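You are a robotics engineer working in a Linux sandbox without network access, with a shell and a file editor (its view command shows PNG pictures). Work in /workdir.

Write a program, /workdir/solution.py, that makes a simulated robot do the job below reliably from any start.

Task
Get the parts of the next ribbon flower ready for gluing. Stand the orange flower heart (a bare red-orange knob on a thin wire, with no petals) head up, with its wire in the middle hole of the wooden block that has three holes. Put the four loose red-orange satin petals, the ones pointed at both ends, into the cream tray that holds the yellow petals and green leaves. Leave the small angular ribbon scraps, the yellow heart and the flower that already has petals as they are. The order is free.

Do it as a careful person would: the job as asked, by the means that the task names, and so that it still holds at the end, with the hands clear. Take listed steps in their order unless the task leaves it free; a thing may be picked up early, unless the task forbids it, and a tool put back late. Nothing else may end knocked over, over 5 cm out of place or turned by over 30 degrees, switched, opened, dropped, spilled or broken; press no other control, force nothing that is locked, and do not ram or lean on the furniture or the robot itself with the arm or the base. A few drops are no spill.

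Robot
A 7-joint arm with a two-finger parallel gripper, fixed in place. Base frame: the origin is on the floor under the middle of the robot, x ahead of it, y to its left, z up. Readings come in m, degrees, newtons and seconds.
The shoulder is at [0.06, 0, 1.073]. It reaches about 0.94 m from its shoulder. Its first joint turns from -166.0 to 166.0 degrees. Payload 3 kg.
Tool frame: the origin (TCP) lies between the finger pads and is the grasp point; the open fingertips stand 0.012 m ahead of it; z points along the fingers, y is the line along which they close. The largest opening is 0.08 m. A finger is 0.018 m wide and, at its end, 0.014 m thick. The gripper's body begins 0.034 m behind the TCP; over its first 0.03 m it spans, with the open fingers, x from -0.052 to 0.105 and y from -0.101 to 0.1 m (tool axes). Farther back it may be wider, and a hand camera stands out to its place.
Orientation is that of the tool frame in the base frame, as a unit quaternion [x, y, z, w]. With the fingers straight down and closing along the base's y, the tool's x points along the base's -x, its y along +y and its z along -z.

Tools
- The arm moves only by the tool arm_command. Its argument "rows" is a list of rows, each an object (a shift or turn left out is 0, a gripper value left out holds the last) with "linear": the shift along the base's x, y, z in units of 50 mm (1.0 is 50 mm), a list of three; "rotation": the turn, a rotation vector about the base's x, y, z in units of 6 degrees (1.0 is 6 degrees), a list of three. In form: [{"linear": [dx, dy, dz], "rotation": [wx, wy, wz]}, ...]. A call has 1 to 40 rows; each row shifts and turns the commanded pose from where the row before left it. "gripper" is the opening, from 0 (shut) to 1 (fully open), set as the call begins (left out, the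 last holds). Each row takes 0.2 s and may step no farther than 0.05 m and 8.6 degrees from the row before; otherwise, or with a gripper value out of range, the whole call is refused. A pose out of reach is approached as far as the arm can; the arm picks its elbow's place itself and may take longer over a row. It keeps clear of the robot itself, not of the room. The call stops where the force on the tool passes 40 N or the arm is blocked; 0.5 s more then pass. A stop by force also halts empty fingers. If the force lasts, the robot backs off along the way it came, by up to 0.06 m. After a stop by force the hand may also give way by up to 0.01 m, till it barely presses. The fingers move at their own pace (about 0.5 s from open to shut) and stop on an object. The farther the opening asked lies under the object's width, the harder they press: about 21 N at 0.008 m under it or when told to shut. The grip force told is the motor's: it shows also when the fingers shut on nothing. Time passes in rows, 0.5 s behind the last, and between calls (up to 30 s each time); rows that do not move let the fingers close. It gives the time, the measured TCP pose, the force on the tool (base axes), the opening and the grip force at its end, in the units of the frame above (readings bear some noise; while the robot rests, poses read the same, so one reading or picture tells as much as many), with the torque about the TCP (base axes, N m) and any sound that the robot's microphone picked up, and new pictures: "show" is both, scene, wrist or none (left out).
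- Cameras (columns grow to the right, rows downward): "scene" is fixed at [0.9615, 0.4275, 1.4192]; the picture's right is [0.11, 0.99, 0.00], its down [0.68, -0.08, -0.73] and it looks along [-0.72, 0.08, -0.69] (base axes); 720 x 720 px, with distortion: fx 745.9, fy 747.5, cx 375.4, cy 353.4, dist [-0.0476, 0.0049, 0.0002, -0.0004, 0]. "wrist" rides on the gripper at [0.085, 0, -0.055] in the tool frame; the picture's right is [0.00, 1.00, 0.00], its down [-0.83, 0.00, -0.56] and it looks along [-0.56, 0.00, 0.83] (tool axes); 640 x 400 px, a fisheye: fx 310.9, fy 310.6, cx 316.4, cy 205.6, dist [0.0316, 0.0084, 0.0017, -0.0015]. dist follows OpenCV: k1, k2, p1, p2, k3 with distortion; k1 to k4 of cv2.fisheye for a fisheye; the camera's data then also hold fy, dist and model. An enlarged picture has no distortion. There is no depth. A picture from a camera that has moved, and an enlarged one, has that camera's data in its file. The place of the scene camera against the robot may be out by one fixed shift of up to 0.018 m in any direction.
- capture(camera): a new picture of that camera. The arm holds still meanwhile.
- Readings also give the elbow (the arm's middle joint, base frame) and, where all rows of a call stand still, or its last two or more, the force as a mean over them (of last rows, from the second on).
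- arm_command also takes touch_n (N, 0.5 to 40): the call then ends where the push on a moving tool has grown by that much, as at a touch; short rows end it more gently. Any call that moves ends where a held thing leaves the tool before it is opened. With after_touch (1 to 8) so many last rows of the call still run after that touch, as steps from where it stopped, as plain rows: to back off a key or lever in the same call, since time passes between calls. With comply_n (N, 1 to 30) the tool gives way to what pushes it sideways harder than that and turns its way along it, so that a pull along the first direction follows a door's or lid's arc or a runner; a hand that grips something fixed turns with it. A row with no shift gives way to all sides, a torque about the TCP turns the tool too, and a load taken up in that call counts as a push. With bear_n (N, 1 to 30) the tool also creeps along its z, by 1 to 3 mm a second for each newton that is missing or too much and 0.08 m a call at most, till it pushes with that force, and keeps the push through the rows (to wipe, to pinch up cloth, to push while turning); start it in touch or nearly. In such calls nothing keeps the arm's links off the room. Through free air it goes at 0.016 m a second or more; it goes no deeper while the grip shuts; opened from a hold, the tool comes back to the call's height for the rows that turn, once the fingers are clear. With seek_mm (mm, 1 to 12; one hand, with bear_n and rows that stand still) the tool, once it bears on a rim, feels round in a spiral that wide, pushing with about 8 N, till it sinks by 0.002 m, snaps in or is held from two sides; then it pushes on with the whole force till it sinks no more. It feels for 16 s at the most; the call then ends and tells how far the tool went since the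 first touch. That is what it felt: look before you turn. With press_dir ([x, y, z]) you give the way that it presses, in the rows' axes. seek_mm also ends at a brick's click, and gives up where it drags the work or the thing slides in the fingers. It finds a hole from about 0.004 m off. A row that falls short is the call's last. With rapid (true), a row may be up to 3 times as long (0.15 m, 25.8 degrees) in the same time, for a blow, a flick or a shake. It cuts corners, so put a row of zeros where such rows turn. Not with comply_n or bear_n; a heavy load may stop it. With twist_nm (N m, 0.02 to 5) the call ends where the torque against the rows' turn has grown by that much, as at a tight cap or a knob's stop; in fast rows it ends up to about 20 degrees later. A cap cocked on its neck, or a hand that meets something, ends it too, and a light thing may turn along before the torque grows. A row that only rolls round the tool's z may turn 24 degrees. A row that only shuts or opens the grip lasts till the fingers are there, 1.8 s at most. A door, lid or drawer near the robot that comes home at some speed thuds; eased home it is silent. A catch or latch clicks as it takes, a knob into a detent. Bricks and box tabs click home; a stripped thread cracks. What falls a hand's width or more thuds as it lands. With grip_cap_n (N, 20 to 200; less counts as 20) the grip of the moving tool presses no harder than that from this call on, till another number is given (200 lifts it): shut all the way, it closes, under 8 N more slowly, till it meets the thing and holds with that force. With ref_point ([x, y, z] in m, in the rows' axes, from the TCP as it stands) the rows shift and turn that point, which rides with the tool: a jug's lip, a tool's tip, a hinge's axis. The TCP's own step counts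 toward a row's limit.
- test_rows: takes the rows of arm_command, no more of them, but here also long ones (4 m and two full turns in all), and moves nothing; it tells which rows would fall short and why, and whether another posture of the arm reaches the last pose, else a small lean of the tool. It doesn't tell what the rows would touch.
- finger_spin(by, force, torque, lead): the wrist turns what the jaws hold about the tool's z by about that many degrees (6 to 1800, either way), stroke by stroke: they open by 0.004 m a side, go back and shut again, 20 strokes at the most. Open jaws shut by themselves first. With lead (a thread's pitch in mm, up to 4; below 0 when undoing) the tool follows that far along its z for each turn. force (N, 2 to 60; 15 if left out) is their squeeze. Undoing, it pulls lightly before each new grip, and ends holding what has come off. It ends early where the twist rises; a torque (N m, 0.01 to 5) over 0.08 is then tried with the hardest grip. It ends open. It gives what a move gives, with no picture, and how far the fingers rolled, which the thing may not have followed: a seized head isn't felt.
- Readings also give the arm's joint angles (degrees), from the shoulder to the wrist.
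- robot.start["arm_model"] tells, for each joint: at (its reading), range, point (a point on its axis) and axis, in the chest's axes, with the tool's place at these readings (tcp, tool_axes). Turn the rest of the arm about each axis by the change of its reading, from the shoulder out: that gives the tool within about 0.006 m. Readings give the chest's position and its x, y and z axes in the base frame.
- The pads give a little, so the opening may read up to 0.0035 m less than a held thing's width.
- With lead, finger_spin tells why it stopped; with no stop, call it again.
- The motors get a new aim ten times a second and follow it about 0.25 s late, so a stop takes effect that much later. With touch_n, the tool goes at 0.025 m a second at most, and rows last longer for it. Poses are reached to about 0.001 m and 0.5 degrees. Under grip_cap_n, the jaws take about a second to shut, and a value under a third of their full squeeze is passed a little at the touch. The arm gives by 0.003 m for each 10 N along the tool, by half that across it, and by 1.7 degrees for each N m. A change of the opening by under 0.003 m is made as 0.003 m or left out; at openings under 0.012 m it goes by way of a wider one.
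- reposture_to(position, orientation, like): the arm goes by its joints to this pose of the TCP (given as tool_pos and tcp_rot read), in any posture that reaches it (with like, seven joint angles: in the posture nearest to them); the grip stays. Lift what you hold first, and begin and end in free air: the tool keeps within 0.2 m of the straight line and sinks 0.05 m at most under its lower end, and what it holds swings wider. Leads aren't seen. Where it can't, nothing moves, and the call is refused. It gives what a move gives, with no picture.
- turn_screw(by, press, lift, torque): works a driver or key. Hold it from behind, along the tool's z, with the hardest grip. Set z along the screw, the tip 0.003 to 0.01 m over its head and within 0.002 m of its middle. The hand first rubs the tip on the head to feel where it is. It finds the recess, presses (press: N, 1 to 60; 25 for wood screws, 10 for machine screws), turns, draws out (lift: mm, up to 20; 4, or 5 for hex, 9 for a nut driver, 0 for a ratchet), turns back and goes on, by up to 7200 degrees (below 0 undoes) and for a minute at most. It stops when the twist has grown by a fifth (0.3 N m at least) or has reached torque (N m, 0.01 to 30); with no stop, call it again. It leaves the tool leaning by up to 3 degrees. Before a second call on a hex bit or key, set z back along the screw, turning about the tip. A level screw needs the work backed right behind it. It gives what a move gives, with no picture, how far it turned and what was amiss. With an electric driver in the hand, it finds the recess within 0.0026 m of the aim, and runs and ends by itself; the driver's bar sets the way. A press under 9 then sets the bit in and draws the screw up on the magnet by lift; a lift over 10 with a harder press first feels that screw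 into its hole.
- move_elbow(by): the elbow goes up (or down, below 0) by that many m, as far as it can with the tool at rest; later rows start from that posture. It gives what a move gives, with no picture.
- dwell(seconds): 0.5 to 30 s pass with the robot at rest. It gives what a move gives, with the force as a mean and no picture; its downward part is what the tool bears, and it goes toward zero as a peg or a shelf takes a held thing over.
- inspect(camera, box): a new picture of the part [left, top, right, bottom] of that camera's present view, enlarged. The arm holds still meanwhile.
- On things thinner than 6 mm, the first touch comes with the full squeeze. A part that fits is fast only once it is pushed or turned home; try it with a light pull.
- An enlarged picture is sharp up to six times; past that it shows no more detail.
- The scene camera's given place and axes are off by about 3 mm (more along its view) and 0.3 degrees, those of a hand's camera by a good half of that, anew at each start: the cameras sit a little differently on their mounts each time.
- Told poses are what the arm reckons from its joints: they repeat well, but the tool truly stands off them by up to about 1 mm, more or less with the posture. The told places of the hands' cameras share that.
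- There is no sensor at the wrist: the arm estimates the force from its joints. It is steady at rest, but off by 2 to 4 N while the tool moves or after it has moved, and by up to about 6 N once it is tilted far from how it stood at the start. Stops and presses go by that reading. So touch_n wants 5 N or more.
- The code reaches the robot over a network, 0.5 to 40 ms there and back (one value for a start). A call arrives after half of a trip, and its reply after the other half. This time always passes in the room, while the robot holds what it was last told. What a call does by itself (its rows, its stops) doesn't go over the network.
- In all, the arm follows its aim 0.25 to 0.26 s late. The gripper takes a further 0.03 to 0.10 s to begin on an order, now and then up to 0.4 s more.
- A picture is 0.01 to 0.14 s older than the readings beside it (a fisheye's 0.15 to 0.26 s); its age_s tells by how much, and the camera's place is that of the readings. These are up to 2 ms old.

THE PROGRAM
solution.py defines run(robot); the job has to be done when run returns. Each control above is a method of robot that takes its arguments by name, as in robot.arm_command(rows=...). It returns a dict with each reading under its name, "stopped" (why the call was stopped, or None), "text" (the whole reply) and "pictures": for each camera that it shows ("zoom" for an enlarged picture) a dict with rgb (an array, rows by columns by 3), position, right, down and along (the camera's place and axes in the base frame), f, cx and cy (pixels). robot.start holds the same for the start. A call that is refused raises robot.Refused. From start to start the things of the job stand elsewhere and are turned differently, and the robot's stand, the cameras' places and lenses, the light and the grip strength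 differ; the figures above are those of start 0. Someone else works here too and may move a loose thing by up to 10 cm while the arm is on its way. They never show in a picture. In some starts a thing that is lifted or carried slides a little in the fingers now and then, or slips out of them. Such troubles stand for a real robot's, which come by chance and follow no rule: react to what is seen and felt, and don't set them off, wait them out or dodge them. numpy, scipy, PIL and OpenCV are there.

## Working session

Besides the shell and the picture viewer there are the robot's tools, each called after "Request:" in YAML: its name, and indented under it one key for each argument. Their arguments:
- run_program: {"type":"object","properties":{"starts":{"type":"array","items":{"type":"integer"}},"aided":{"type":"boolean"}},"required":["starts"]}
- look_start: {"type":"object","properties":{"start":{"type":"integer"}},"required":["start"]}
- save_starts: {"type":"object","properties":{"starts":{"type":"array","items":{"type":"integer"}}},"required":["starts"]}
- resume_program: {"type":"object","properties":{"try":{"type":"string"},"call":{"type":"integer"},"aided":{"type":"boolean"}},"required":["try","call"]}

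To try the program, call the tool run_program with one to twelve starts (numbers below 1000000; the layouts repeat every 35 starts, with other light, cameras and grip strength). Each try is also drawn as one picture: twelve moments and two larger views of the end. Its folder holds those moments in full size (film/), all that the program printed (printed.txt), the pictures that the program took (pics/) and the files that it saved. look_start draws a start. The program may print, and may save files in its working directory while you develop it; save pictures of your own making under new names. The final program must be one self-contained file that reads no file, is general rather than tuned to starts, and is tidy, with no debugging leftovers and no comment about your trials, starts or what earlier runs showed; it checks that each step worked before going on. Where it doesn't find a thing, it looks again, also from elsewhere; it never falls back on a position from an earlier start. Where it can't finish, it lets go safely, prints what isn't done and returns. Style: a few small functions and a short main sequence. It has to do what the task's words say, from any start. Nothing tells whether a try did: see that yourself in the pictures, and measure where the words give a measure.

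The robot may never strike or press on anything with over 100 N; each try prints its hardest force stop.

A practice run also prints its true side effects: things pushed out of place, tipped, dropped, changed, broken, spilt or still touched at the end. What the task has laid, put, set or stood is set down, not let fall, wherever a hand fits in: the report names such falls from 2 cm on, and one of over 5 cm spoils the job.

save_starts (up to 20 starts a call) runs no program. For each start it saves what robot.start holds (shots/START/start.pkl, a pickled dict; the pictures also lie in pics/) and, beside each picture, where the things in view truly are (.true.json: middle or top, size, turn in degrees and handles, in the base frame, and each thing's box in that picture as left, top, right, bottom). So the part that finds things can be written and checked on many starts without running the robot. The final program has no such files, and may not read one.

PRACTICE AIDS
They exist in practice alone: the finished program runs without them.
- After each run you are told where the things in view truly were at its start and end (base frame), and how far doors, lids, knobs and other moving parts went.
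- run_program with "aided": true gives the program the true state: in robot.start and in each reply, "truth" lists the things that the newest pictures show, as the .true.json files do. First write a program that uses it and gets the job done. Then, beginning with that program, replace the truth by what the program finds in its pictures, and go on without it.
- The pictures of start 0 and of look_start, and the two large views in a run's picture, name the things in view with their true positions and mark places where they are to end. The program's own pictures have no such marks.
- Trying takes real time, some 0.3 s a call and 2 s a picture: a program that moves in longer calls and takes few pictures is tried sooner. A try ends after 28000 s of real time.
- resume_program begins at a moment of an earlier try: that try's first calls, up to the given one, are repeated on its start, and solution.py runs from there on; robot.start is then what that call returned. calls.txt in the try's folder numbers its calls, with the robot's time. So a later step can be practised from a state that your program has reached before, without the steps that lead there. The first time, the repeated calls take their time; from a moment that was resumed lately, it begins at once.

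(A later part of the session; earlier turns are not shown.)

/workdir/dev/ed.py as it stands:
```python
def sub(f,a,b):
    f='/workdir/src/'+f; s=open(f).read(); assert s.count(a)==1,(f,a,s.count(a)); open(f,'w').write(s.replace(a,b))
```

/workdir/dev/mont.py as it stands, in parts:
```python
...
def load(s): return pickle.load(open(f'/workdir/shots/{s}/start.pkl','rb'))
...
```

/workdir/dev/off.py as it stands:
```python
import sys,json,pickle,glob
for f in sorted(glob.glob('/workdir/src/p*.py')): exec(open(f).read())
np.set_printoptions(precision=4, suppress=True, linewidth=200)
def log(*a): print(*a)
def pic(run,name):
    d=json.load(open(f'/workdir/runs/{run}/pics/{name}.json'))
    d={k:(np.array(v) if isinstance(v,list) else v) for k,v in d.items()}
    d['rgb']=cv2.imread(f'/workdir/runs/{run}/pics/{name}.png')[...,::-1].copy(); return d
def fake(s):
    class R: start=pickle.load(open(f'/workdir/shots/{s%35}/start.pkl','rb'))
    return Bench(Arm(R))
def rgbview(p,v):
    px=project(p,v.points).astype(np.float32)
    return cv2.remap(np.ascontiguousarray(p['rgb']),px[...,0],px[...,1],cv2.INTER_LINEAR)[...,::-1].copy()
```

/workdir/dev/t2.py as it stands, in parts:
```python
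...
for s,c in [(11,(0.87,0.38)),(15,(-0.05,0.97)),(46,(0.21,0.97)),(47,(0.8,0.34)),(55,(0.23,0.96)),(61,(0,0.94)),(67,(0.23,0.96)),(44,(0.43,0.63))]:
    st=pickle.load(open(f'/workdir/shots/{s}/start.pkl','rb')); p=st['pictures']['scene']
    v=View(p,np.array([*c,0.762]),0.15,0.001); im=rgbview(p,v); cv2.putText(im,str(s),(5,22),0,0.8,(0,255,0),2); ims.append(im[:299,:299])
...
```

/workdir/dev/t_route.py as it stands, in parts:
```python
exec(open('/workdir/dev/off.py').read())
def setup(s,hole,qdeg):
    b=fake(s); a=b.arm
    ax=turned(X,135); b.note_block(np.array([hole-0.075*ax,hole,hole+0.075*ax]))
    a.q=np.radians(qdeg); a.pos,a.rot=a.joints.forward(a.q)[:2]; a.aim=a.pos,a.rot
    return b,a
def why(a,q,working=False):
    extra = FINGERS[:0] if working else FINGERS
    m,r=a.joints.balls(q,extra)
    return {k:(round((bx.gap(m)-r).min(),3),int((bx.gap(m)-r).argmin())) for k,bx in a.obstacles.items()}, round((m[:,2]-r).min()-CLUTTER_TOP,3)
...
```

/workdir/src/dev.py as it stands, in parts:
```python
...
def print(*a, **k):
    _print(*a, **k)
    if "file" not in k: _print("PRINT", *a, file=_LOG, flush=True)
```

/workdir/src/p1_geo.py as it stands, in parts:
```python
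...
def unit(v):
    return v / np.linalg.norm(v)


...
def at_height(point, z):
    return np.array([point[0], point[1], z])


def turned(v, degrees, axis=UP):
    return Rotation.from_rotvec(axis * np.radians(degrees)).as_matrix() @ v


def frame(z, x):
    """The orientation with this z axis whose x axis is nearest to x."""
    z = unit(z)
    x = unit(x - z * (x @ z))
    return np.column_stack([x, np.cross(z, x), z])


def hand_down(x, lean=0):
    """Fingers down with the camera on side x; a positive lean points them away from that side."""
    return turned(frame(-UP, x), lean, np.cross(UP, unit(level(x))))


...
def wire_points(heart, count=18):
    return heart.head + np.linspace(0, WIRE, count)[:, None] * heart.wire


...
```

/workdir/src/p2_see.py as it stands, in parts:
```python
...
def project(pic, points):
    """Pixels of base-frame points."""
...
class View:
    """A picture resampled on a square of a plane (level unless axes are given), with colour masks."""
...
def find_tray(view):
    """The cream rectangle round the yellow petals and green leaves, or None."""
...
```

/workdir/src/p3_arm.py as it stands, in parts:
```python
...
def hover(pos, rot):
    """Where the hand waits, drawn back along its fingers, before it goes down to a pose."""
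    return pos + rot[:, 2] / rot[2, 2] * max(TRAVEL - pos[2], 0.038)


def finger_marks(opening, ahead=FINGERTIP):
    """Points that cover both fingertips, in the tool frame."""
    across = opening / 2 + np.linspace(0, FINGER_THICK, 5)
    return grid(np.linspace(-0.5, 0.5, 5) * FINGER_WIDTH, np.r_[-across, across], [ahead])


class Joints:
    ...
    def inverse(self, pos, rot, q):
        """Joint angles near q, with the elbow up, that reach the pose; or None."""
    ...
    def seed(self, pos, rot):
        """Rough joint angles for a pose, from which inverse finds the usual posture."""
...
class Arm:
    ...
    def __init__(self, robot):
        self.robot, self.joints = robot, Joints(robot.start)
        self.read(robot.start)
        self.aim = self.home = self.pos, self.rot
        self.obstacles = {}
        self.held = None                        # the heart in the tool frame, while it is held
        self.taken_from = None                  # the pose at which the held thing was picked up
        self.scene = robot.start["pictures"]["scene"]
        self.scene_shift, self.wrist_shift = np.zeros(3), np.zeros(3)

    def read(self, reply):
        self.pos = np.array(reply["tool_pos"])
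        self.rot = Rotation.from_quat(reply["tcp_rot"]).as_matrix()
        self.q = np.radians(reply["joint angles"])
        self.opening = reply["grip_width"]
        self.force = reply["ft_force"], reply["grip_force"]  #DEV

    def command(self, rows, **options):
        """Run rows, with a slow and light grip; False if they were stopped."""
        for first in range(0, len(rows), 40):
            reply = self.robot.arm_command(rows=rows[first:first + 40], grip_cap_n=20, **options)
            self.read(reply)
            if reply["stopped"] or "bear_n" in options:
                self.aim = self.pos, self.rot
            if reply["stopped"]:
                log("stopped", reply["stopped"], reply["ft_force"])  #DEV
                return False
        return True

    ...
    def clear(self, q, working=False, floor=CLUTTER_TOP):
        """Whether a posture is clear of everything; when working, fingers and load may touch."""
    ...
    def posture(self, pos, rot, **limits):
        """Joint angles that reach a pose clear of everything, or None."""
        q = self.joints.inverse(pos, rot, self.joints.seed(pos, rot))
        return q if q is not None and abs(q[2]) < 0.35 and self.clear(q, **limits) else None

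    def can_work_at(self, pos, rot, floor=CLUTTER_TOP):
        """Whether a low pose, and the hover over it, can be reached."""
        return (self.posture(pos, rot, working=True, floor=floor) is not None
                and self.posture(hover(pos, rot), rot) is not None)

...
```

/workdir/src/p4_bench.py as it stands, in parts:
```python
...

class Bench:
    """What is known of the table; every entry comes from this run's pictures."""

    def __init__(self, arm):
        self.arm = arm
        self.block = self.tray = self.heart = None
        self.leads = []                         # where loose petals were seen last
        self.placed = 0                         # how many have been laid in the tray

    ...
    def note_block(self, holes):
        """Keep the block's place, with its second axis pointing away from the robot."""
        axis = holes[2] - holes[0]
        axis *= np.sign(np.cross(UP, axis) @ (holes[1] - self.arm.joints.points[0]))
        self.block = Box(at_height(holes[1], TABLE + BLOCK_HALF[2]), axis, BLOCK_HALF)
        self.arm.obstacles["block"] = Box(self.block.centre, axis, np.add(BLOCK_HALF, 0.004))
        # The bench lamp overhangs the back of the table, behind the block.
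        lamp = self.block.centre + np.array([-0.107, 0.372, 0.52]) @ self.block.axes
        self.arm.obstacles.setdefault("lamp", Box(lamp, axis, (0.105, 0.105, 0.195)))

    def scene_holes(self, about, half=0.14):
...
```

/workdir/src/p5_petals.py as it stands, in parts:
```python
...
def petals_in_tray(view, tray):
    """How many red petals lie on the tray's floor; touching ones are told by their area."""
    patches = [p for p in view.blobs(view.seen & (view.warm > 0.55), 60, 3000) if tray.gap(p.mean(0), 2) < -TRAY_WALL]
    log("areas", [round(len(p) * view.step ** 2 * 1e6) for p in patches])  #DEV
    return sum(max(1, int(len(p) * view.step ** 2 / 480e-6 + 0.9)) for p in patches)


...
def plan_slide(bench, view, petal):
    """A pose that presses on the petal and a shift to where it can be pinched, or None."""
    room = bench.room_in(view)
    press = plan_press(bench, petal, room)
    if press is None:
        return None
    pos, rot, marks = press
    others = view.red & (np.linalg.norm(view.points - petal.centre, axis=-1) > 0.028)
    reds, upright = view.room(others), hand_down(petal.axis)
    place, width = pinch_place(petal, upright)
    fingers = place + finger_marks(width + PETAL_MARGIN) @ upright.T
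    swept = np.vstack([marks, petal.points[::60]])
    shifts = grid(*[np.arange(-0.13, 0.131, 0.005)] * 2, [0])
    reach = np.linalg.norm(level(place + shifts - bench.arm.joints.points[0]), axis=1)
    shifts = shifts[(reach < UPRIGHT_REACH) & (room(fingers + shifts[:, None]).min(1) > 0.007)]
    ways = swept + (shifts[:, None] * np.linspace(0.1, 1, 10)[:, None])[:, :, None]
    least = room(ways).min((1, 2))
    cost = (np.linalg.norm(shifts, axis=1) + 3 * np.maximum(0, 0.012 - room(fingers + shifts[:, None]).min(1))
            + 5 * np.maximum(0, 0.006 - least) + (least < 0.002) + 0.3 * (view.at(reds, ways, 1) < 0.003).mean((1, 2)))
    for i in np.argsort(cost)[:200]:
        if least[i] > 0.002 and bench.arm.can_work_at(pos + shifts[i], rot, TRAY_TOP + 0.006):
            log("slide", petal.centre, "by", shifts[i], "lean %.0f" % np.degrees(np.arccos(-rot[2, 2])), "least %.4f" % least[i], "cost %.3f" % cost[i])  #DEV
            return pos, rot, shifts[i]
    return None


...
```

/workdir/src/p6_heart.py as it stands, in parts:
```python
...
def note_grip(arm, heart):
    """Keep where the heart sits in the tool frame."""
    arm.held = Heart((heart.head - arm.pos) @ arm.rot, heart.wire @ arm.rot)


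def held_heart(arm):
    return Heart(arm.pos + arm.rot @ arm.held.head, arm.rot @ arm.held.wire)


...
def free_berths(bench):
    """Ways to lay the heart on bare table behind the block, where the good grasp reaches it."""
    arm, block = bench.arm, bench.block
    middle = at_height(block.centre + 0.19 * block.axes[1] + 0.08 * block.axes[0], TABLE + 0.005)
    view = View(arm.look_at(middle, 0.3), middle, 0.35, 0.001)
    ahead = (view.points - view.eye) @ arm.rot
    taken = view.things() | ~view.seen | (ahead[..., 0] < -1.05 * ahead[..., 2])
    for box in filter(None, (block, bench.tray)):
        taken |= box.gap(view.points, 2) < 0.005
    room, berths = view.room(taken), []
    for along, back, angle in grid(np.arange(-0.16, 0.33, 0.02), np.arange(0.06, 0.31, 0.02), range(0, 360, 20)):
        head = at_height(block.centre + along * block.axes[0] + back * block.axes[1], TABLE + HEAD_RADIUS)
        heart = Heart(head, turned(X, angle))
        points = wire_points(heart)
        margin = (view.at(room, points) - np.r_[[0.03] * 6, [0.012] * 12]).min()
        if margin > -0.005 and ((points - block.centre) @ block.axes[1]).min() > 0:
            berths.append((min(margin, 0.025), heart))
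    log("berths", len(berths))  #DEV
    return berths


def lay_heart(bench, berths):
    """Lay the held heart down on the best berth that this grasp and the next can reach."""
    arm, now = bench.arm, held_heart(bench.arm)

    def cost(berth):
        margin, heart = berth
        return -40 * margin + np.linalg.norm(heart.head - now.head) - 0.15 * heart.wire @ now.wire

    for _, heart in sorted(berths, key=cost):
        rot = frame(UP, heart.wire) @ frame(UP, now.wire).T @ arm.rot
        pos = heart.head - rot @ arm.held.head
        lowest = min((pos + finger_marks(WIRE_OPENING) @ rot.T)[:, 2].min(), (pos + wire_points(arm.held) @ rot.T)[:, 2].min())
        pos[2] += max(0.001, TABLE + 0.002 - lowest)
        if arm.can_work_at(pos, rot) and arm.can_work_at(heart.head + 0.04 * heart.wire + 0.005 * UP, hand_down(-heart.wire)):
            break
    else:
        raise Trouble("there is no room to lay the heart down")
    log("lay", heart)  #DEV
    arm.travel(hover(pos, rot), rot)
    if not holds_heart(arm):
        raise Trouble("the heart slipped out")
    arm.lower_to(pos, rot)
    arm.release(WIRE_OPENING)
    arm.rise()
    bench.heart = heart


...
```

Request:
resume_program:
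  try: "019_start83"
  call: 158

```text
start 83: the program ran to its end; ended at 222 s after 2 calls; force stops 0; side effects: heart orange is still touched; picture: runs/020_start83/film.png
truly, at the start (base frame, m): flower heart middle [0.393, 0.563, 0.775], turned -141.0 degrees; centre flower stand hole top [0.29, 0.403, 0.772], turned 45.0 degrees; ribbon petal middle [0.584, 0.548, 0.761], its own corners [[0.596, 0.552, 0.76], [0.578, 0.557, 0.761], [0.573, 0.546, 0.761], [0.593, 0.54, 0.761]], 100% lying open; petal tray top [0.493, 0.448, 0.764], turned -160.0 degrees; ribbon petal middle [0.559, 0.616, 0.762], its own corners [[0.549, 0.611, 0.762], [0.555, 0.607, 0.762], [0.578, 0.606, 0.76], [0.549, 0.629, 0.76]], 100% lying open; ribbon petal middle [0.54, 0.556, 0.762], its own corners [[0.531, 0.564, 0.761], [0.538, 0.547, 0.762], [0.548, 0.553, 0.761], [0.542, 0.566, 0.761]], 100% lying open; ribbon petal middle [0.586, 0.582, 0.761], its own corners [[0.595, 0.588, 0.762], [0.581, 0.593, 0.761], [0.574, 0.578, 0.76], [0.588, 0.573, 0.76]], 100% lying open; ribbon petal middle [0.485, 0.394, 0.766], its own corners [[0.475, 0.387, 0.766], [0.496, 0.386, 0.765], [0.497, 0.399, 0.765], [0.473, 0.402, 0.764]], 100% lying open; flower stand middle [0.29, 0.403, 0.785], turned 45.0 degrees; ribbon petal middle [0.471, 0.426, 0.766], its own corners [[0.474, 0.437, 0.766], [0.457, 0.427, 0.765], [0.463, 0.415, 0.765], [0.484, 0.426, 0.765]], 100% lying open; ribbon petal middle [0.541, 0.408, 0.766], its own corners [[0.541, 0.419, 0.765], [0.528, 0.403, 0.765], [0.537, 0.395, 0.765], [0.554, 0.412, 0.764]], 100% lying open; petal tray middle [0.493, 0.448, 0.768], turned -160.0 degrees; ribbon petal middle [0.515, 0.446, 0.766], its own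 corners [[0.509, 0.434, 0.765], [0.529, 0.448, 0.765], [0.522, 0.459, 0.765], [0.505, 0.448, 0.765]], 100% lying open; ribbon leaf middle [0.443, 0.482, 0.766], its own corners [[0.431, 0.492, 0.765], [0.443, 0.465, 0.765], [0.456, 0.472, 0.765], [0.443, 0.498, 0.765]], 100% lying open; ribbon leaf middle [0.476, 0.494, 0.766], its own corners [[0.464, 0.505, 0.765], [0.474, 0.477, 0.765], [0.488, 0.483, 0.765], [0.478, 0.51, 0.765]], 100% lying open; ribbon offcut middle [0.724, 0.232, 0.761], its own corners [[0.706, 0.228, 0.762], [0.724, 0.218, 0.762], [0.737, 0.239, 0.761], [0.73, 0.243, 0.761]], 100% lying open
truly, at the end (base frame, m): flower heart middle [0.44, 0.655, 0.814], turned -126.0 degrees; centre flower stand hole top [0.29, 0.403, 0.772], turned 45.0 degrees; ribbon petal middle [0.507, 0.473, 0.768], its own corners [[0.518, 0.468, 0.766], [0.506, 0.482, 0.765], [0.498, 0.478, 0.766], [0.511, 0.462, 0.766]], 90% lying open; petal tray top [0.493, 0.448, 0.764], turned -160.0 degrees; ribbon petal middle [0.514, 0.403, 0.768], its own corners [[0.509, 0.395, 0.765], [0.516, 0.396, 0.765], [0.534, 0.41, 0.767], [0.497, 0.404, 0.768]], 100% lying open; ribbon petal middle [0.532, 0.434, 0.768], its own corners [[0.521, 0.431, 0.765], [0.539, 0.431, 0.765], [0.539, 0.437, 0.766], [0.524, 0.437, 0.765]], 77% lying open; ribbon petal middle [0.482, 0.454, 0.768], its own corners [[0.491, 0.451, 0.767], [0.484, 0.464, 0.765], [0.472, 0.46, 0.768], [0.479, 0.448, 0.764]], 93% lying open; flower heart middle [0.26, 0.681, 0.766], turned 45.0 degrees; ribbon offcut middle [0.548, 0.818, 0.761], its own corners [[0.531, 0.812, 0.762], [0.551, 0.802, 0.762], [0.559, 0.826, 0.761], [0.551, 0.83, 0.761]], 100% lying open; ribbon offcut middle [0.224, 0.781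, 0.761], its own corners [[0.214, 0.796, 0.762], [0.211, 0.782, 0.762], [0.234, 0.77, 0.761], [0.235, 0.776, 0.761]], 100% lying open; ribbon leaf middle [0.476, 0.494, 0.766], its own corners [[0.465, 0.505, 0.765], [0.474, 0.477, 0.765], [0.489, 0.482, 0.765], [0.479, 0.51, 0.765]], 100% lying open; ribbon leaf middle [0.444, 0.482, 0.766], its own corners [[0.431, 0.492, 0.765], [0.444, 0.466, 0.765], [0.456, 0.472, 0.765], [0.443, 0.498, 0.765]], 100% lying open; scorched petal middle [0.48, 0.884, 0.762], its own corners [[0.488, 0.873, 0.761], [0.486, 0.897, 0.76], [0.473, 0.895, 0.761], [0.475, 0.871, 0.761]], 100% lying open; ribbon leaf middle [0.509, 0.506, 0.766], its own corners [[0.499, 0.519, 0.764], [0.505, 0.49, 0.765], [0.519, 0.493, 0.767], [0.513, 0.522, 0.765]], 100% lying open; ribbon offcut middle [0.536, 0.869, 0.761], its own corners [[0.539, 0.854, 0.762], [0.55, 0.866, 0.762], [0.529, 0.88, 0.761], [0.525, 0.875, 0.761]], 100% lying open; ribbon offcut middle [0.579, 0.859, 0.761], its own corners [[0.595, 0.856, 0.762], [0.584, 0.878, 0.762], [0.567, 0.855, 0.761], [0.572, 0.846, 0.761]], 100% lying open
t: 222.2
tool_pos: [0.4023, 0.6884, 0.8172]
tcp_rot: [0.936, -0.351, 0.004, 0.001]
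ft_force: [0.3, -0.6, -0.5]
wrist_torque: [0.07, -0.15, 0.05]
grip_width: 0.0012
grip_force: 20.6
joint angles: [53.9, 60.5, 15.7, 63.3, -16.7, 58.3, -68.2]
elbow: [0.2271, 0.2669, 1.1601]
joints allow a turn about the tool's z of: [200.0, -150.0]
the wrist leant on something, up to 27 N
chest position: [-0.0, 0.0, 1.073]
chest axes: [[1.0, 0.0, 0.0], [0.0, 1.0, 0.0], [0.0, 0.0, 1.0]]
stops so far: 1
stopped in row 10: the arm was blocked; the commanded pose is now the measured one
every row is in reach
```

```bash
cd /workdir && cat runs/020_start83/printed.txt; ls runs/020_start83/pics; cp runs/020_start83/pics/$(ls runs/020_start83/pics | grep scene.png | tail -1) /tmp/a.png
```

```text
t: 222.2
tool_pos: [0.4023, 0.6884, 0.8172]
tcp_rot: [0.936, -0.351, 0.004, 0.001]
ft_force: [0.3, -0.6, -0.5]
wrist_torque: [0.07, -0.15, 0.05]
grip_width: 0.0012
grip_force: 20.6
joint angles: [53.9, 60.5, 15.7, 63.3, -16.7, 58.3, -68.2]
elbow: [0.2271, 0.2669, 1.1601]
joints allow a turn about the tool's z of: [200.0, -150.0]
the wrist leant on something, up to 27 N
chest position: [-0.0, 0.0, 1.073]
chest axes: [[1.0, 0.0, 0.0], [0.0, 1.0, 0.0], [0.0, 0.0, 1.0]]
stops so far: 1
stopped in row 10: the arm was blocked; the commanded pose is now the measured one
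every row is in reach
188_scene.json
188_scene.png
```

View /tmp/a.png

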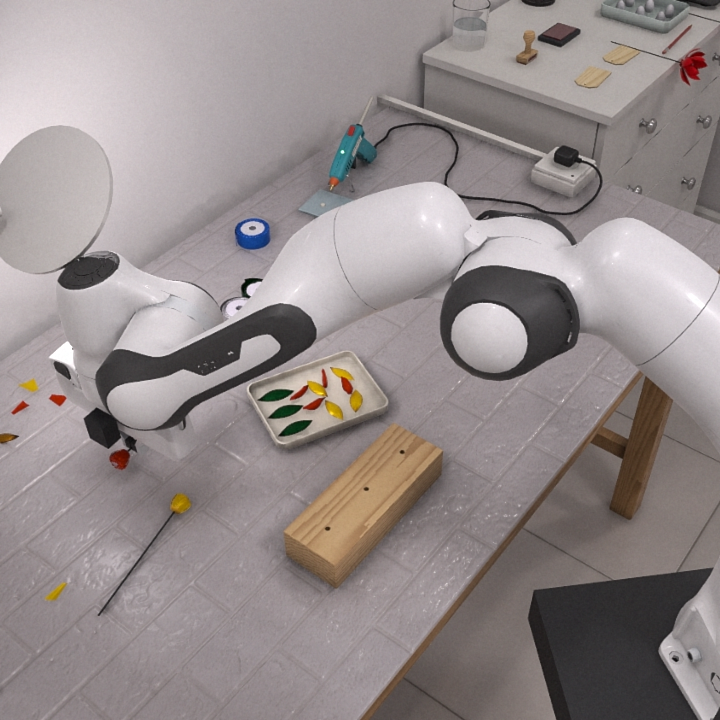

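```bash
cd /workdir; grep -l -i lamp shots/*/pics/*.true.json shots/*/*.json 2>/dev/null | head -3; python3 - <<'EOF'
import json,glob
for f in glob.glob('/workdir/shots/*/pics/*scene.true.json')[:70]:
    d=json.load(open(f)); d=d if isinstance(d,list) else d.get('things',d)
    l=[t for t in d if 'lamp' in str(t)]
    if l: print(f,l); break
EOF
cat > dev/t_lamp.py <<'EOF'
exec(open('/workdir/dev/off.py').read())
ims=[]
for s in map(int,sys.argv[1:]):
    st=pickle.load(open(f'/workdir/shots/{s}/start.pkl','rb')); p=st['pictures']['scene']
    d=json.load(open(glob.glob(f'/workdir/shots/{s}/pics/*scene.true.json')[0])); d=d if isinstance(d,list) else d['things']
    h=[t for t in d if 'hole' in t['name']][0]; c=np.array(h.get('centre') or h.get('top'))
    a0,a1=turned(X,135),turned(X,45)
    L=at_height(c+0.107*a0+0.372*a1,0)
    im=p['rgb'][...,::-1].copy(); im=cv2.resize(im,None,fx=2,fy=2,interpolation=cv2.INTER_CUBIC)
    for z,col in ((1.11,(0,0,255)),):
        pts=np.array([L+UP*z+0.1*turned(X,a) for a in range(0,360,6)])
        for q in project(p,pts): cv2.circle(im,(int(q[0]*2),int(q[1]*2)),2,col,-1)
    m=(project(p,L+UP*1.13)*2).astype(int); im=cv2.copyMakeBorder(im,600,600,600,600,0)
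    x,y=np.clip(m+600,320,im.shape[0]-320); im=cv2.resize(im[y-320:y+320,x-320:x+320],(400,400),interpolation=cv2.INTER_AREA)
    cv2.putText(im,str(s)+' '+str(np.round(p['position']-L,1)),(5,22),0,0.6,(0,255,0),2); ims.append(im)
cv2.imwrite('/tmp/a.png',np.vstack([np.hstack(ims[i:i+4]) for i in range(0,len(ims),4)]))
EOF
python3 - <<'EOF'
exec(open('/workdir/dev/off.py').read())
out=[]
for s in range(70):
    st=pickle.load(open(f'/workdir/shots/{s}/start.pkl','rb')); p=st['pictures']['scene']
    px=project(p,np.array([0.45,0.8,1.12]))
    if (px>40).all() and (px<680).all(): out.append((s,p['position'].round(1).tolist()))
print(out)
EOF
```

```text
shots/10/pics/000_scene.true.json
shots/10/pics/000_wrist.true.json
shots/11/pics/000_scene.true.json
/workdir/shots/64/pics/000_scene.true.json [{'name': 'lamp head', 'centre': [0.406, 0.812, 1.133], 'moves': 'turns', 'axis': [0.92, 0.39, 0.0], 'pivot': [0.368, 0.902, 1.146], 'now': 0.0, 'shut_open': [0.0, 55.0], 'box': [571, -28, 732, 34]}]
[(1, [0.6, -0.1, 1.5]), (2, [0.7, -0.1, 1.4]), (9, [0.7, -0.1, 1.5]), (14, [0.7, -0.0, 1.5]), (15, [0.6, -0.4, 1.7]), (16, [0.7, 0.7, 1.6]), (21, [0.6, -0.1, 1.5]), (30, [0.5, -0.0, 1.6]), (34, [0.5, -0.3, 1.3]), (37, [0.5, -0.1, 1.5]), (41, [0.6, -0.3, 1.3]), (42, [-0.3, 0.6, 1.8]), (44, [0.8, -0.1, 1.4]), (45, [0.8, -0.5, 1.4]), (46, [1.0, -0.0, 1.5]), (53, [0.6, -0.2, 1.5]), (54, [0.9, -0.3, 1.7]), (55, [0.7, -0.2, 1.4]), (59, [0.5, -0.0, 1.5]), (63, [0.8, -0.0, 1.5]), (65, [0.6, -0.1, 1.5]), (67, [0.7, -0.2, 1.4])]
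```

```bash
cd /workdir && python3 - <<'EOF'
exec(open('/workdir/dev/off.py').read())
from collections import Counter
C=Counter()
for s in range(70):
    d=json.load(open(f'/workdir/shots/{s}/pics/000_scene.true.json')); d=d if isinstance(d,list) else d['things']
    l=[t for t in d if 'lamp' in t['name']]; h=[t for t in d if 'hole' in t['name']]
    if l and h:
        c=np.array(h[0].get('centre') or h[0].get('top')); r=np.array(l[0]['centre'])-c*(1,1,0)
        C[(round(r@turned(X,135),2),round(r@turned(X,45),2),r[2],l[0]['now'])]+=1
print(C)
EOF
python3 dev/t_lamp.py 1 15 16 34 41 42 45 46 54 2 59 13
```

```text
Counter({(np.float64(0.11), np.float64(0.37), np.float64(1.133), 0.0): 10, (np.float64(-0.19), np.float64(0.34), np.float64(1.133), 0.0): 1})Traceback (most recent call last):
  File "/workdir/dev/t_lamp.py", line 6, in <module>
    h=[t for t in d if 'hole' in t['name']][0]; c=np.array(h.get('centre') or h.get('top'))
      ~~~~~~~~~~~~~~~~~~~~~~~~~~~~~~~~~~~~~^^^
IndexError: list index out of range
```

View /tmp/a.png

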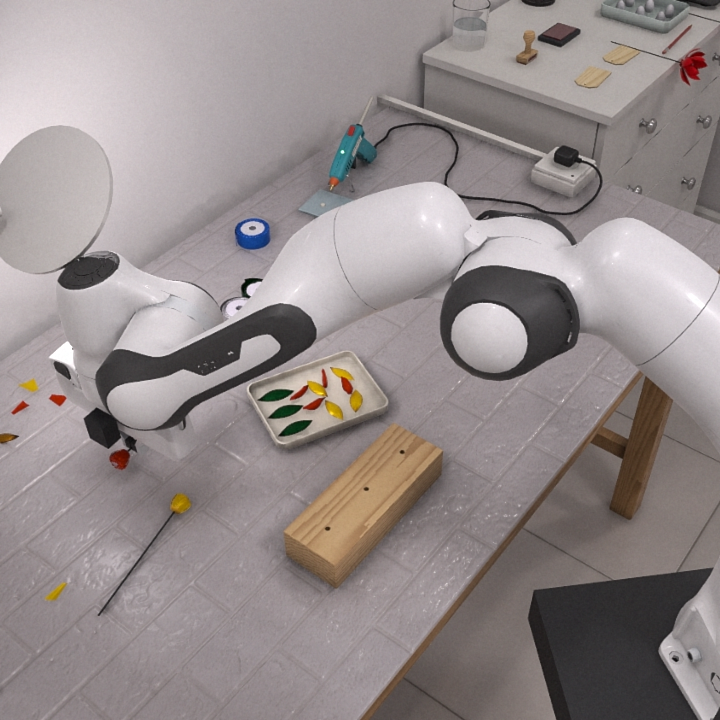

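```bash
cd /workdir && python3 - <<'EOF'
exec(open('/workdir/dev/off.py').read())
for s in list(range(70))+[81,82,94,102,103]:
    d=[]
    for cam in ('scene','wrist'):
        e=json.load(open(f'/workdir/shots/{s}/pics/000_{cam}.true.json')); d+=e if isinstance(e,list) else e['things']
    l=[t for t in d if 'lamp' in t['name']]; h=[t for t in d if t['name']=='flower stand']; sp=[t for t in d if t['name']=='sponge']
    if h and (l or sp) :
        c=np.array(h[0]['centre'])*(1,1,0); f=lambda t:(round((np.array(t['centre'])-c)@turned(X,135),3),round((np.array(t['centre'])-c)@turned(X,45),3))
        print(s,c[:2],h[0].get('yaw',h[0].get('turn')),'lamp',l and tuple(map(float,f(l[0]))),'sponge',sp and tuple(map(float,f(sp[0]))),end=' | ' if s%2==0 else '\n') if s<35 or (l and abs(f(l[0])[0]-0.107)>0.01) else 0
EOF
```

```text
9 [0.254 0.509] 45.0 lamp (0.107, 0.372) sponge []
10 [0.44 0.13] 0.0 lamp (-0.187, 0.339) sponge [] | 11 [0.255 0.438] 45.0 lamp (0.107, 0.372) sponge []
14 [0.254 0.439] 45.0 lamp (0.107, 0.371) sponge [] | 31 [0.29  0.403] 45.0 lamp (0.107, 0.372) sponge []
```

```bash
cd /workdir && python3 - <<'EOF'
exec(open('/workdir/dev/off.py').read())
from collections import Counter
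C={}
for s in range(70):
    d=[]
    for cam in ('scene','wrist'):
        e=json.load(open(f'/workdir/shots/{s}/pics/000_{cam}.true.json')); d+=e if isinstance(e,list) else e['things']
    l=[t for t in d if 'lamp' in t['name']]; h=[t for t in d if t['name']=='flower stand']
    if h:
        yaw=h[0].get('yaw',h[0].get('turn')); c=np.array(h[0]['centre'])*(1,1,0)
        rel=l and tuple(round(float((np.array(l[0]['centre'])-c)@turned(X,a+yaw)),3) for a in (90,0))
        C.setdefault((tuple(c[:2].round(2).tolist()),yaw),[]).append((s,rel) if rel else s)
for k,v in C.items(): print(k,v)
EOF
sed -i "s/h=\[t for t in d if 'hole' in t\['name'\]\]\[0\]; c=np.array(h.get('centre') or h.get('top'))/d+=(lambda e:e if isinstance(e,list) else e['things'])(json.load(open(f'\/workdir\/shots\/{s}\/pics\/000_wrist.true.json'))); h=[t for t in d if t['name']=='flower stand'][0]; c=np.array(h['centre']); yaw=h.get('yaw',h.get('turn'))/; s/a0,a1=turned(X,135),turned(X,45)/a0,a1=turned(X,90+yaw),turned(X,yaw)/" dev/t_lamp.py; python3 dev/t_lamp.py 1 15 16 34 41 42 45 46 54 2 59 13
```

```text
((0.22, 0.47), 45.0) [0, 2, 28, 30, 35, 37, (52, (0.107, 0.371)), 63, (64, (0.107, 0.371)), (65, (0.107, 0.371))]
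((0.26, 0.51), 45.0) [1, 6, 7, 16]
((0.25, 0.44), 45.0) [5, (14, (0.107, 0.371)), 67]
((0.54, 0.08), 0.0) [8, 23, 43, 58]
((0.25, 0.51), 45.0) [(9, (0.107, 0.372)), 27, 36, (41, (0.107, 0.372)), 51, 62]
((0.44, 0.13), 0.0) [(10, (0.107, 0.372)), 45]
((0.26, 0.44), 45.0) [(11, (0.107, 0.372)), 34, 46, 55, 69]
((0.29, 0.4), 45.0) [13, 15, 25, (31, (0.107, 0.372)), 48, 50, 60, (66, (0.107, 0.372))]
((0.18, 0.44), 45.0) [18, 53, (68, (0.107, 0.372))]
((0.25, 0.37), 45.0) [19, 54]
((0.22, 0.4), 45.0) [21, 24, 39, 56, 59]Traceback (most recent call last):
  File "/workdir/dev/t_lamp.py", line 6, in <module>
    d+=(lambda e:e if isinstance(e,list) else e['things'])(json.load(open(f'/workdir/shots/{s}/pics/000_wrist.true.json'))); h=[t for t in d if t['name']=='flower stand'][0]; c=np.array(h['centre']); yaw=h.get('yaw',h.get('turn'))
                                                                                                                               ~~~~~~~~~~~~~~~~~~~~~~~~~~~~~~~~~~~~~~~~~~~^^^
IndexError: list index out of range
```

View /tmp/a.png

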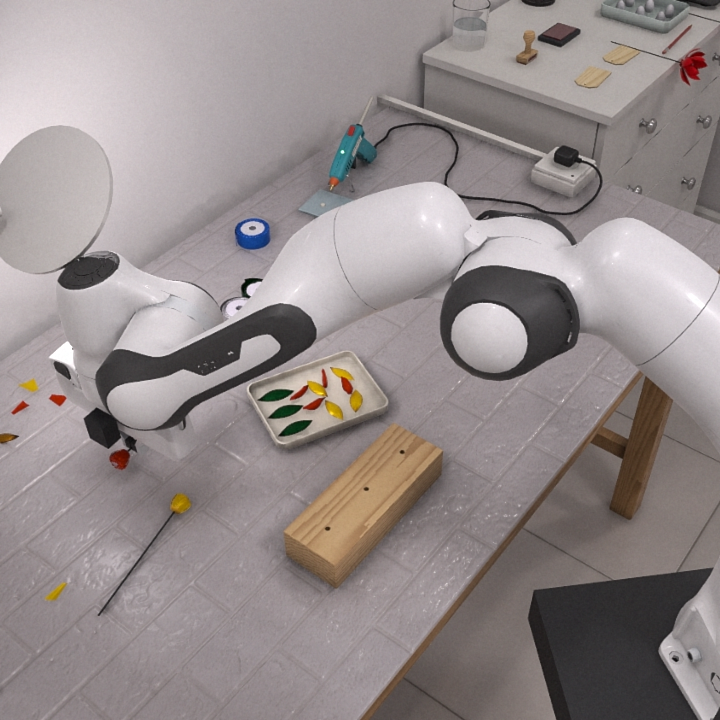

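```bash
cd /workdir && python3 dev/t_lamp.py 1 15 16 34 41 45 46 54 2 59 13 48
```

```text
(no output)
```

View /tmp/a.png

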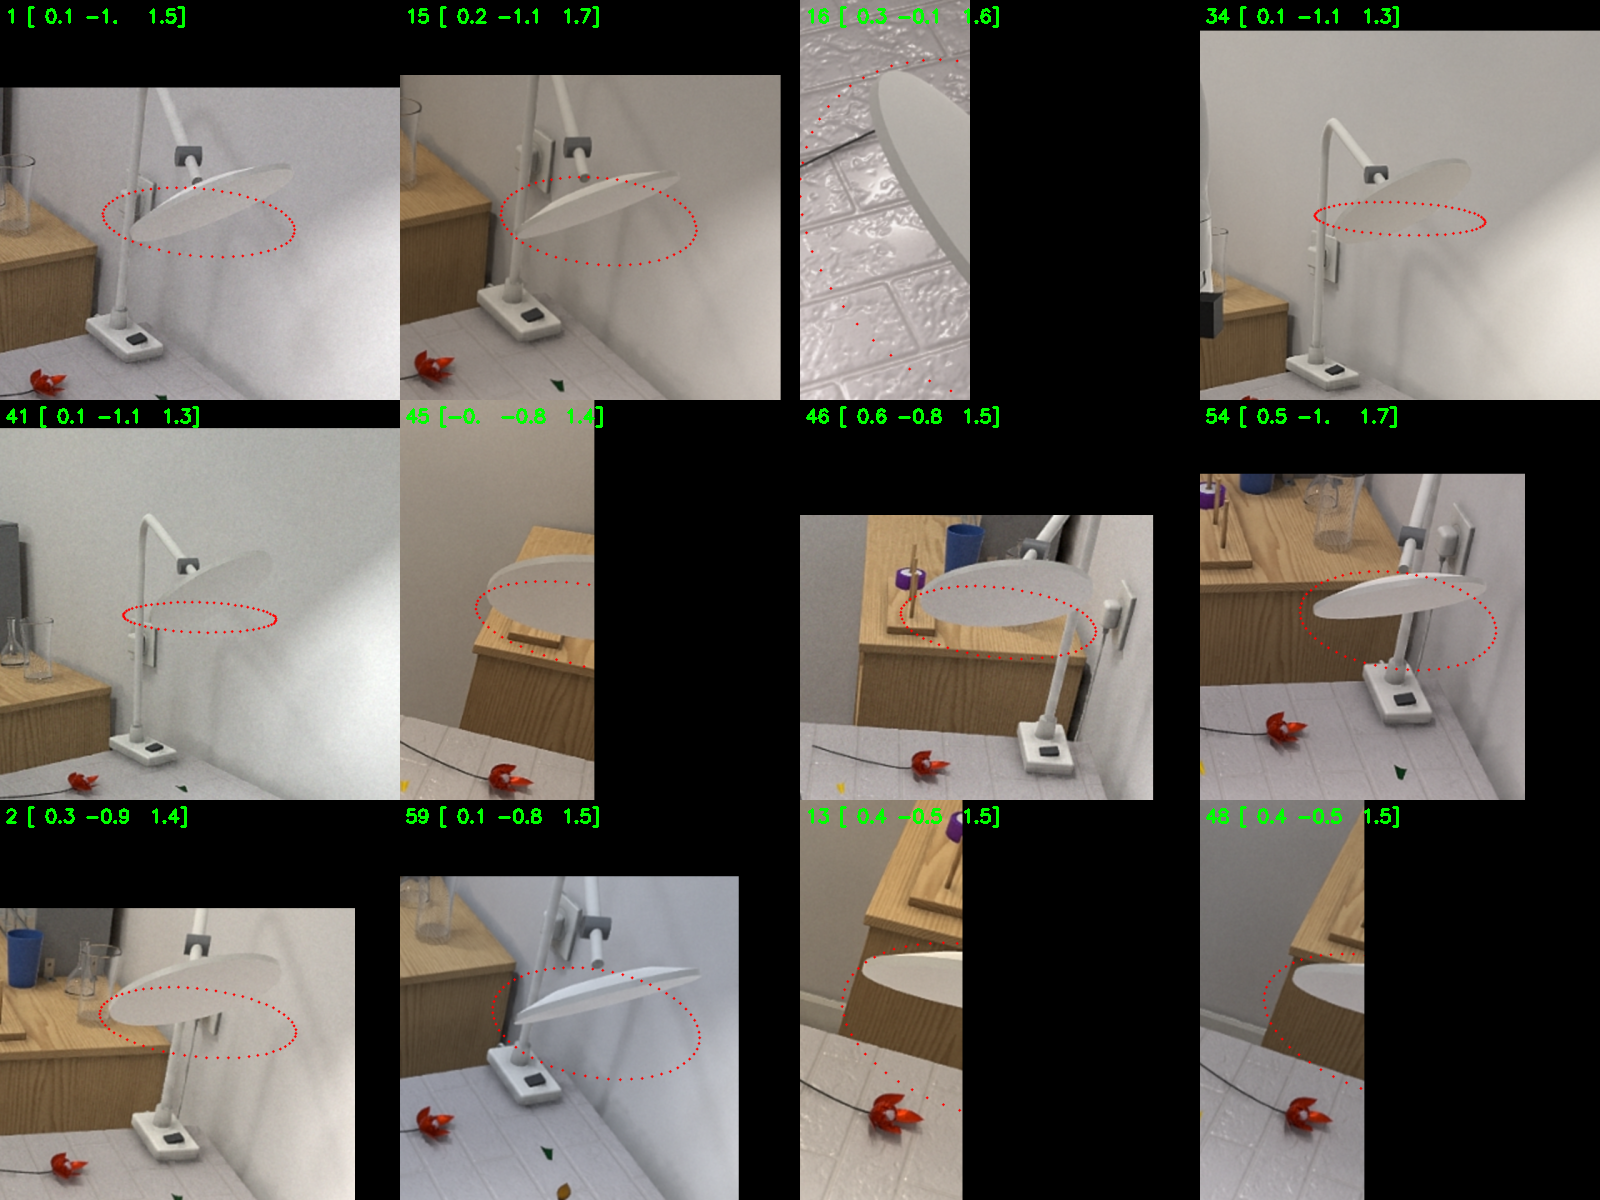

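```bash
cd /workdir && cat > dev/t_lamp2.py <<'EOF'
exec(open('/workdir/dev/off.py').read())
from scipy.optimize import least_squares
obs={1:((130,237),(292,168)),15:((112,238),(280,175)),34:((133,235),(270,163)),46:((118,203),(290,195)),54:((114,210),(285,183)),2:((110,212),(282,168)),59:((116,220),(300,172))}
D=[]
for s,o in obs.items():
    p=pickle.load(open(f'/workdir/shots/{s}/start.pkl','rb'))['pictures']['scene']; d=[]
    for cam in ('scene','wrist'):
        e=json.load(open(f'/workdir/shots/{s}/pics/000_{cam}.true.json')); d+=e if isinstance(e,list) else e['things']
    h=[t for t in d if t['name']=='flower stand'][0]; c=at_height(h['centre'],0)
    a0,a1=turned(X,135),turned(X,45); L=c+0.107*a0+0.372*a1
    m=(project(p,L+UP*1.13)*2).astype(int); x,y=np.clip(m+600,320,2640-320)
    D.append((p,c,(np.array(o)*1.6+(x-320-600,y-320-600))/2))
def ring(v):
    n=unit(np.array([v[3],v[4],1])); R=frame(n,X); t=np.radians(np.arange(0,360,0.5))
    return v[:3]+v[5]*(np.cos(t)[:,None]*R[:,0]+np.sin(t)[:,None]*R[:,1])   # (v left, u back, z)
def res(v):
    r=[]
    for p,c,o in D:
        px=project(p,c+ring(v)@np.array([a0,a1,UP])); r+=list(px[px[:,0].argmin()]-o[0])+list(px[px[:,0].argmax()]-o[1])
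    return np.array(r)
f=least_squares(res,[0.107,0.372,1.133,0.5,0,0.095],diff_step=1e-2,x_scale=[.01,.01,.01,.1,.1,.01]); print(f.x,np.abs(f.fun).mean())
R=ring(f.x); print(R[::60].round(3)); print('tilt',np.degrees(np.arctan(np.hypot(*f.x[3:5]))))
EOF
python3 dev/t_lamp2.py
```

```text
[ 0.1037  0.3701  1.1312  0.9343 -0.0851  0.0864] 3.4471313740933383
[[0.167 0.375 1.073]
 [0.158 0.418 1.084]
 [0.135 0.447 1.108]
 [0.104 0.456 1.139]
 [0.072 0.442 1.167]
 [0.049 0.409 1.186]
 [0.04  0.365 1.19 ]
 [0.049 0.323 1.178]
 [0.072 0.293 1.154]
 [0.104 0.284 1.124]
 [0.135 0.298 1.096]
 [0.158 0.331 1.077]]
tilt 43.174059735497224
```

```bash
cd /workdir && python3 - <<'EOF'
exec(open('/workdir/dev/ed.py').read())
sub('p4_bench.py','''        # The bench lamp overhangs the back of the table, behind the block.
        lamp = self.block.centre + np.array([-0.107, 0.372, 0.52]) @ self.block.axes
        self.arm.obstacles.setdefault("lamp", Box(lamp, axis, (0.105, 0.105, 0.195)))
''','''        for name, (offset, half) in LAMP.items():
            self.arm.obstacles.setdefault(name, Box(self.block.centre + offset @ self.block.axes, axis, half))
''')
sub('p4_bench.py','''class Bench:''','''# Room kept free for the tilted lamp that overhangs the table behind the block: middle and half size.
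LAMP = {"lamp's high side": ((-0.107, 0.372, 0.525), (0.105, 0.105, 0.195)),
        "lamp's low side": ((-0.29, 0.372, 0.495), (0.2, 0.11, 0.225))}


class Bench:''')
sub('p3_arm.py','''            self.read(reply)
            if reply["stopped"] or "bear_n" in options:
                self.aim = self.pos, self.rot
            if reply["stopped"]:
''','''            self.read(reply)
            if "leant" in reply["text"]: print("LEANT", self.pos, [l for l in reply["text"].splitlines() if "leant" in l])  #DEV
            if reply["stopped"]:
                self.aim = self.pos, self.rot
''')
sub('p5_petals.py',"int(len(p) * view.step ** 2 / 480e-6 + 0.9)","int(np.ceil(len(p) * view.step ** 2 / 430e-6))")
sub('p5_petals.py',"sum(max(1, int(np.ceil(len(p) * view.step ** 2 / 430e-6))) for p in patches)","sum(int(np.ceil(len(p) * view.step ** 2 / 430e-6)) for p in patches)")
EOF
cat > dev/t4.py <<'EOF'
exec(open('/workdir/dev/t_route.py').read().split("if __name__")[0])
b,a=setup(11,np.array([0.254,0.439,0.81]),[30,50,0,70,0,50,0])
h=Heart(np.array([0.8624,0.3893,0.7714]),np.array([-0.9931,0.1085,0.044]))
rot=hand_down(h.wire,8); a.pos,a.rot=np.array([0.7672,0.3997,0.7815]),rot; note_grip(a,h); now=held_heart(a)
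heart=Heart(np.array([0.5784,0.5366,0.772]),np.array([-1.,0,0]))
rot = frame(UP, heart.wire) @ frame(UP, now.wire).T @ a.rot; pos = heart.head - rot @ a.held.head
lowest = min((pos + finger_marks(WIRE_OPENING) @ rot.T)[:, 2].min(), (pos + wire_points(a.held) @ rot.T)[:, 2].min())
pos[2] += max(0.001, TABLE + 0.002 - lowest); print(pos)
for p,w in ((pos,True),(hover(pos,rot),False)):
    q=a.joints.inverse(p,rot,a.joints.seed(p,rot)); print(np.degrees(q).round(),why(a,q,w),a.clear(q,working=w),(p+wire_points(a.held)@rot.T)[[0,-1],2])
EOF
python3 dev/t4.py
```

```text
[0.4826 0.5366 0.7831]
[56. 45. -3. 98. -7. 32. 59.] ({'block': (np.float64(0.097), 16), "lamp's high side": (np.float64(0.082), 21), "lamp's low side": (np.float64(0.123), 21)}, np.float64(0.011)) True [0.773  0.7806]
[ 56.  40.  -3. 100.  -8.  35.  60.] ({'block': (np.float64(0.104), 16), "lamp's high side": (np.float64(0.059), 21), "lamp's low side": (np.float64(0.118), 21)}, np.float64(0.014)) True [0.811  0.8186]
```

```bash
cd /workdir && sed -i 's/rot=hand_down(h.wire,8)/rot=hand_down(-h.wire,-8)/' dev/t4.py && python3 dev/t4.py; grep -B3 -A6 -m1 "no room" runs/019_start81/log.txt | cut -c1-150;  grep -A2 "^berths" runs/019_start81/log.txt | cut -c1-150
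```

```text
[0.4826 0.5366 0.7831]
[  56.   45.   -3.   98.   -7.   32. -121.] ({'block': (np.float64(0.103), 15), "lamp's high side": (np.float64(0.082), 21), "lamp's low side": (np.float64(0.123), 21)}, np.float64(0.02)) True [0.773  0.7806]
[  56.   40.   -3.  100.   -8.   35. -120.] ({'block': (np.float64(0.113), 15), "lamp's high side": (np.float64(0.059), 21), "lamp's low side": (np.float64(0.118), 21)}, np.float64(0.014)) True [0.811  0.8186]
travel [0.7619 0.4003 0.8195] h None (0, 1) q [  31.   65.   -1.   54.   -4.   55. -141.]
hover offset 0.0001 shown 0.8333333333333334
opening 0.0016
PRINT Looking again: there is no room to lay the heart down
travel [0.7625 0.3994 0.821 ] h None (0, 1) q [  31.   65.   -1.   54.   -4.   55. -141.]
travel [0.2175 0.3922 1.0477] h None (0, 1) q [ 68. -20.   0. 144.  -0.  56.  68.]
travel [0.2533 0.4379 0.945 ] h None (0, 1) q [ 66.  -1.   0. 140.  -0.  41. -69.]
travel [0.2525 0.4386 0.945 ] h None (0, 1) q [ 66.  -1.   0. 140.  -0.  41. 111.]
wrist shift [ 2.9109 -0.0036]
travel [0.2175 0.3922 1.0477] h None (0, 1) q [ 68. -20.   0. 144.  -0.  56.  68.]
berths 2015
travel [0.7619 0.4003 0.8195] h None (0, 1) q [  31.   65.   -1.   54.   -4.   55. -141.]
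hover offset 0.0001 shown 0.8333333333333334
--
berths 1962
travel [0.7633 0.3981 0.8184] h None (0, 1) q [  31.   66.   -1.   54.   -4.   55. -141.]
hover offset 0.0002 shown 0.85
--
berths 1963
travel [0.7531 0.3994 0.8202] h None (0, 1) q [  30.   71.   -0.   42.   -0.   67. -143.]
hover offset 0.0002 shown 0.8833333333333333
```

```bash
cd /workdir && python3 - <<'EOF'
exec(open('/workdir/dev/ed.py').read())
f='p6_heart.py'
sub(f,'''        if arm.can_work_at(pos, rot) and arm.can_work_at(heart.head + 0.04 * heart.wire + 0.005 * UP, hand_down(-heart.wire)):
            break
''','''        regrasp = at_height(heart.head + 0.04 * heart.wire, TRAVEL), hand_down(-heart.wire)
        if arm.can_work_at(pos, rot) and arm.posture(*regrasp, working=True) is not None:
            break
''')
sub(f,'''    for box in filter(None, (block, bench.tray)):
        taken |= box.gap(view.points, 2) < 0.005
''','''    for box in filter(None, (bench.tray, *arm.obstacles.values())):
        taken |= box.gap(view.points, 2) < 0.005
''')
f='p5_petals.py'
sub(f,'''        if least[i] > 0.002 and bench.arm.can_work_at(pos + shifts[i], rot, TRAY_TOP + 0.006):
''','''        if (least[i] > 0.002 and bench.arm.can_work_at(pos + shifts[i], rot, TRAY_TOP + 0.006)
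                and any(bench.arm.can_work_at(place + shifts[i], turned(upright, a)) for a in (0, 180))):
''')
EOF
cat > dev/t5.py <<'EOF'
exec(open('/workdir/dev/t_route.py').read().split("if __name__")[0])
import os,re
def rot_of(p):
    y=p['right']; x=unit(-0.56*p['along']-0.83*p['down']); return np.column_stack([x,y,np.cross(x,y)])
ims=[]
for run in sys.argv[1:]:
    L=open(f'/workdir/runs/{run}/log.txt').read(); s=int(run.split('start')[1])
    hole=np.array(re.search(r'hole \[(.*?)\]',L).group(1).split(),float)
    b,a=setup(s,hole,[30,50,0,70,0,50,0])
    lines=L.splitlines(); i=[k for k,l in enumerate(lines) if l.startswith('berths')][0]
    tcp=np.array(re.search(r'\[(.*?)\]',lines[i-1]).group(1).split(),float)
    for f in sorted(glob.glob(f'/workdir/runs/{run}/pics/*_wrist.json')):
        p=pic(run,os.path.basename(f)[:-5]); R=rot_of(p)
        if np.linalg.norm(p['position']-R@(0.085,0,-0.055)-tcp)<0.006: break
    a.rot=R; a.look_at=lambda *x:p
    b.tray=find_tray(View(p,at_height(tcp,0.77),0.4,0.001))
    B=free_berths(b)
    middle=at_height(b.block.centre+0.19*b.block.axes[1]+0.08*b.block.axes[0],0.765); v=View(p,middle,0.3,0.0015); im=rgbview(p,v)
    n=0
    for m,h in B:
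        if m>0.015 and a.posture(at_height(h.head+0.04*h.wire,TRAVEL),hand_down(-h.wire),working=True) is not None:
            n+=1; P=((wire_points(h,2)-v.corner)/v.step)[:,:2].astype(int); cv2.line(im,tuple(map(int,P[0])),tuple(map(int,P[1])),(0,160,0),1); cv2.circle(im,tuple(map(int,P[0])),2,(255,0,0),-1)
    print(run,len(B),n); ims.append(im[:399,:399])
cv2.imwrite('/tmp/a.png',np.hstack(ims))
EOF
python3 dev/t5.py 019_start83 019_start94 018_start42 019_start81
```

```text
berths 829
019_start83 829 254
berths 712
019_start94 712 212
berths 784
018_start42 784 235
berths 1413
019_start81 1413 586
```

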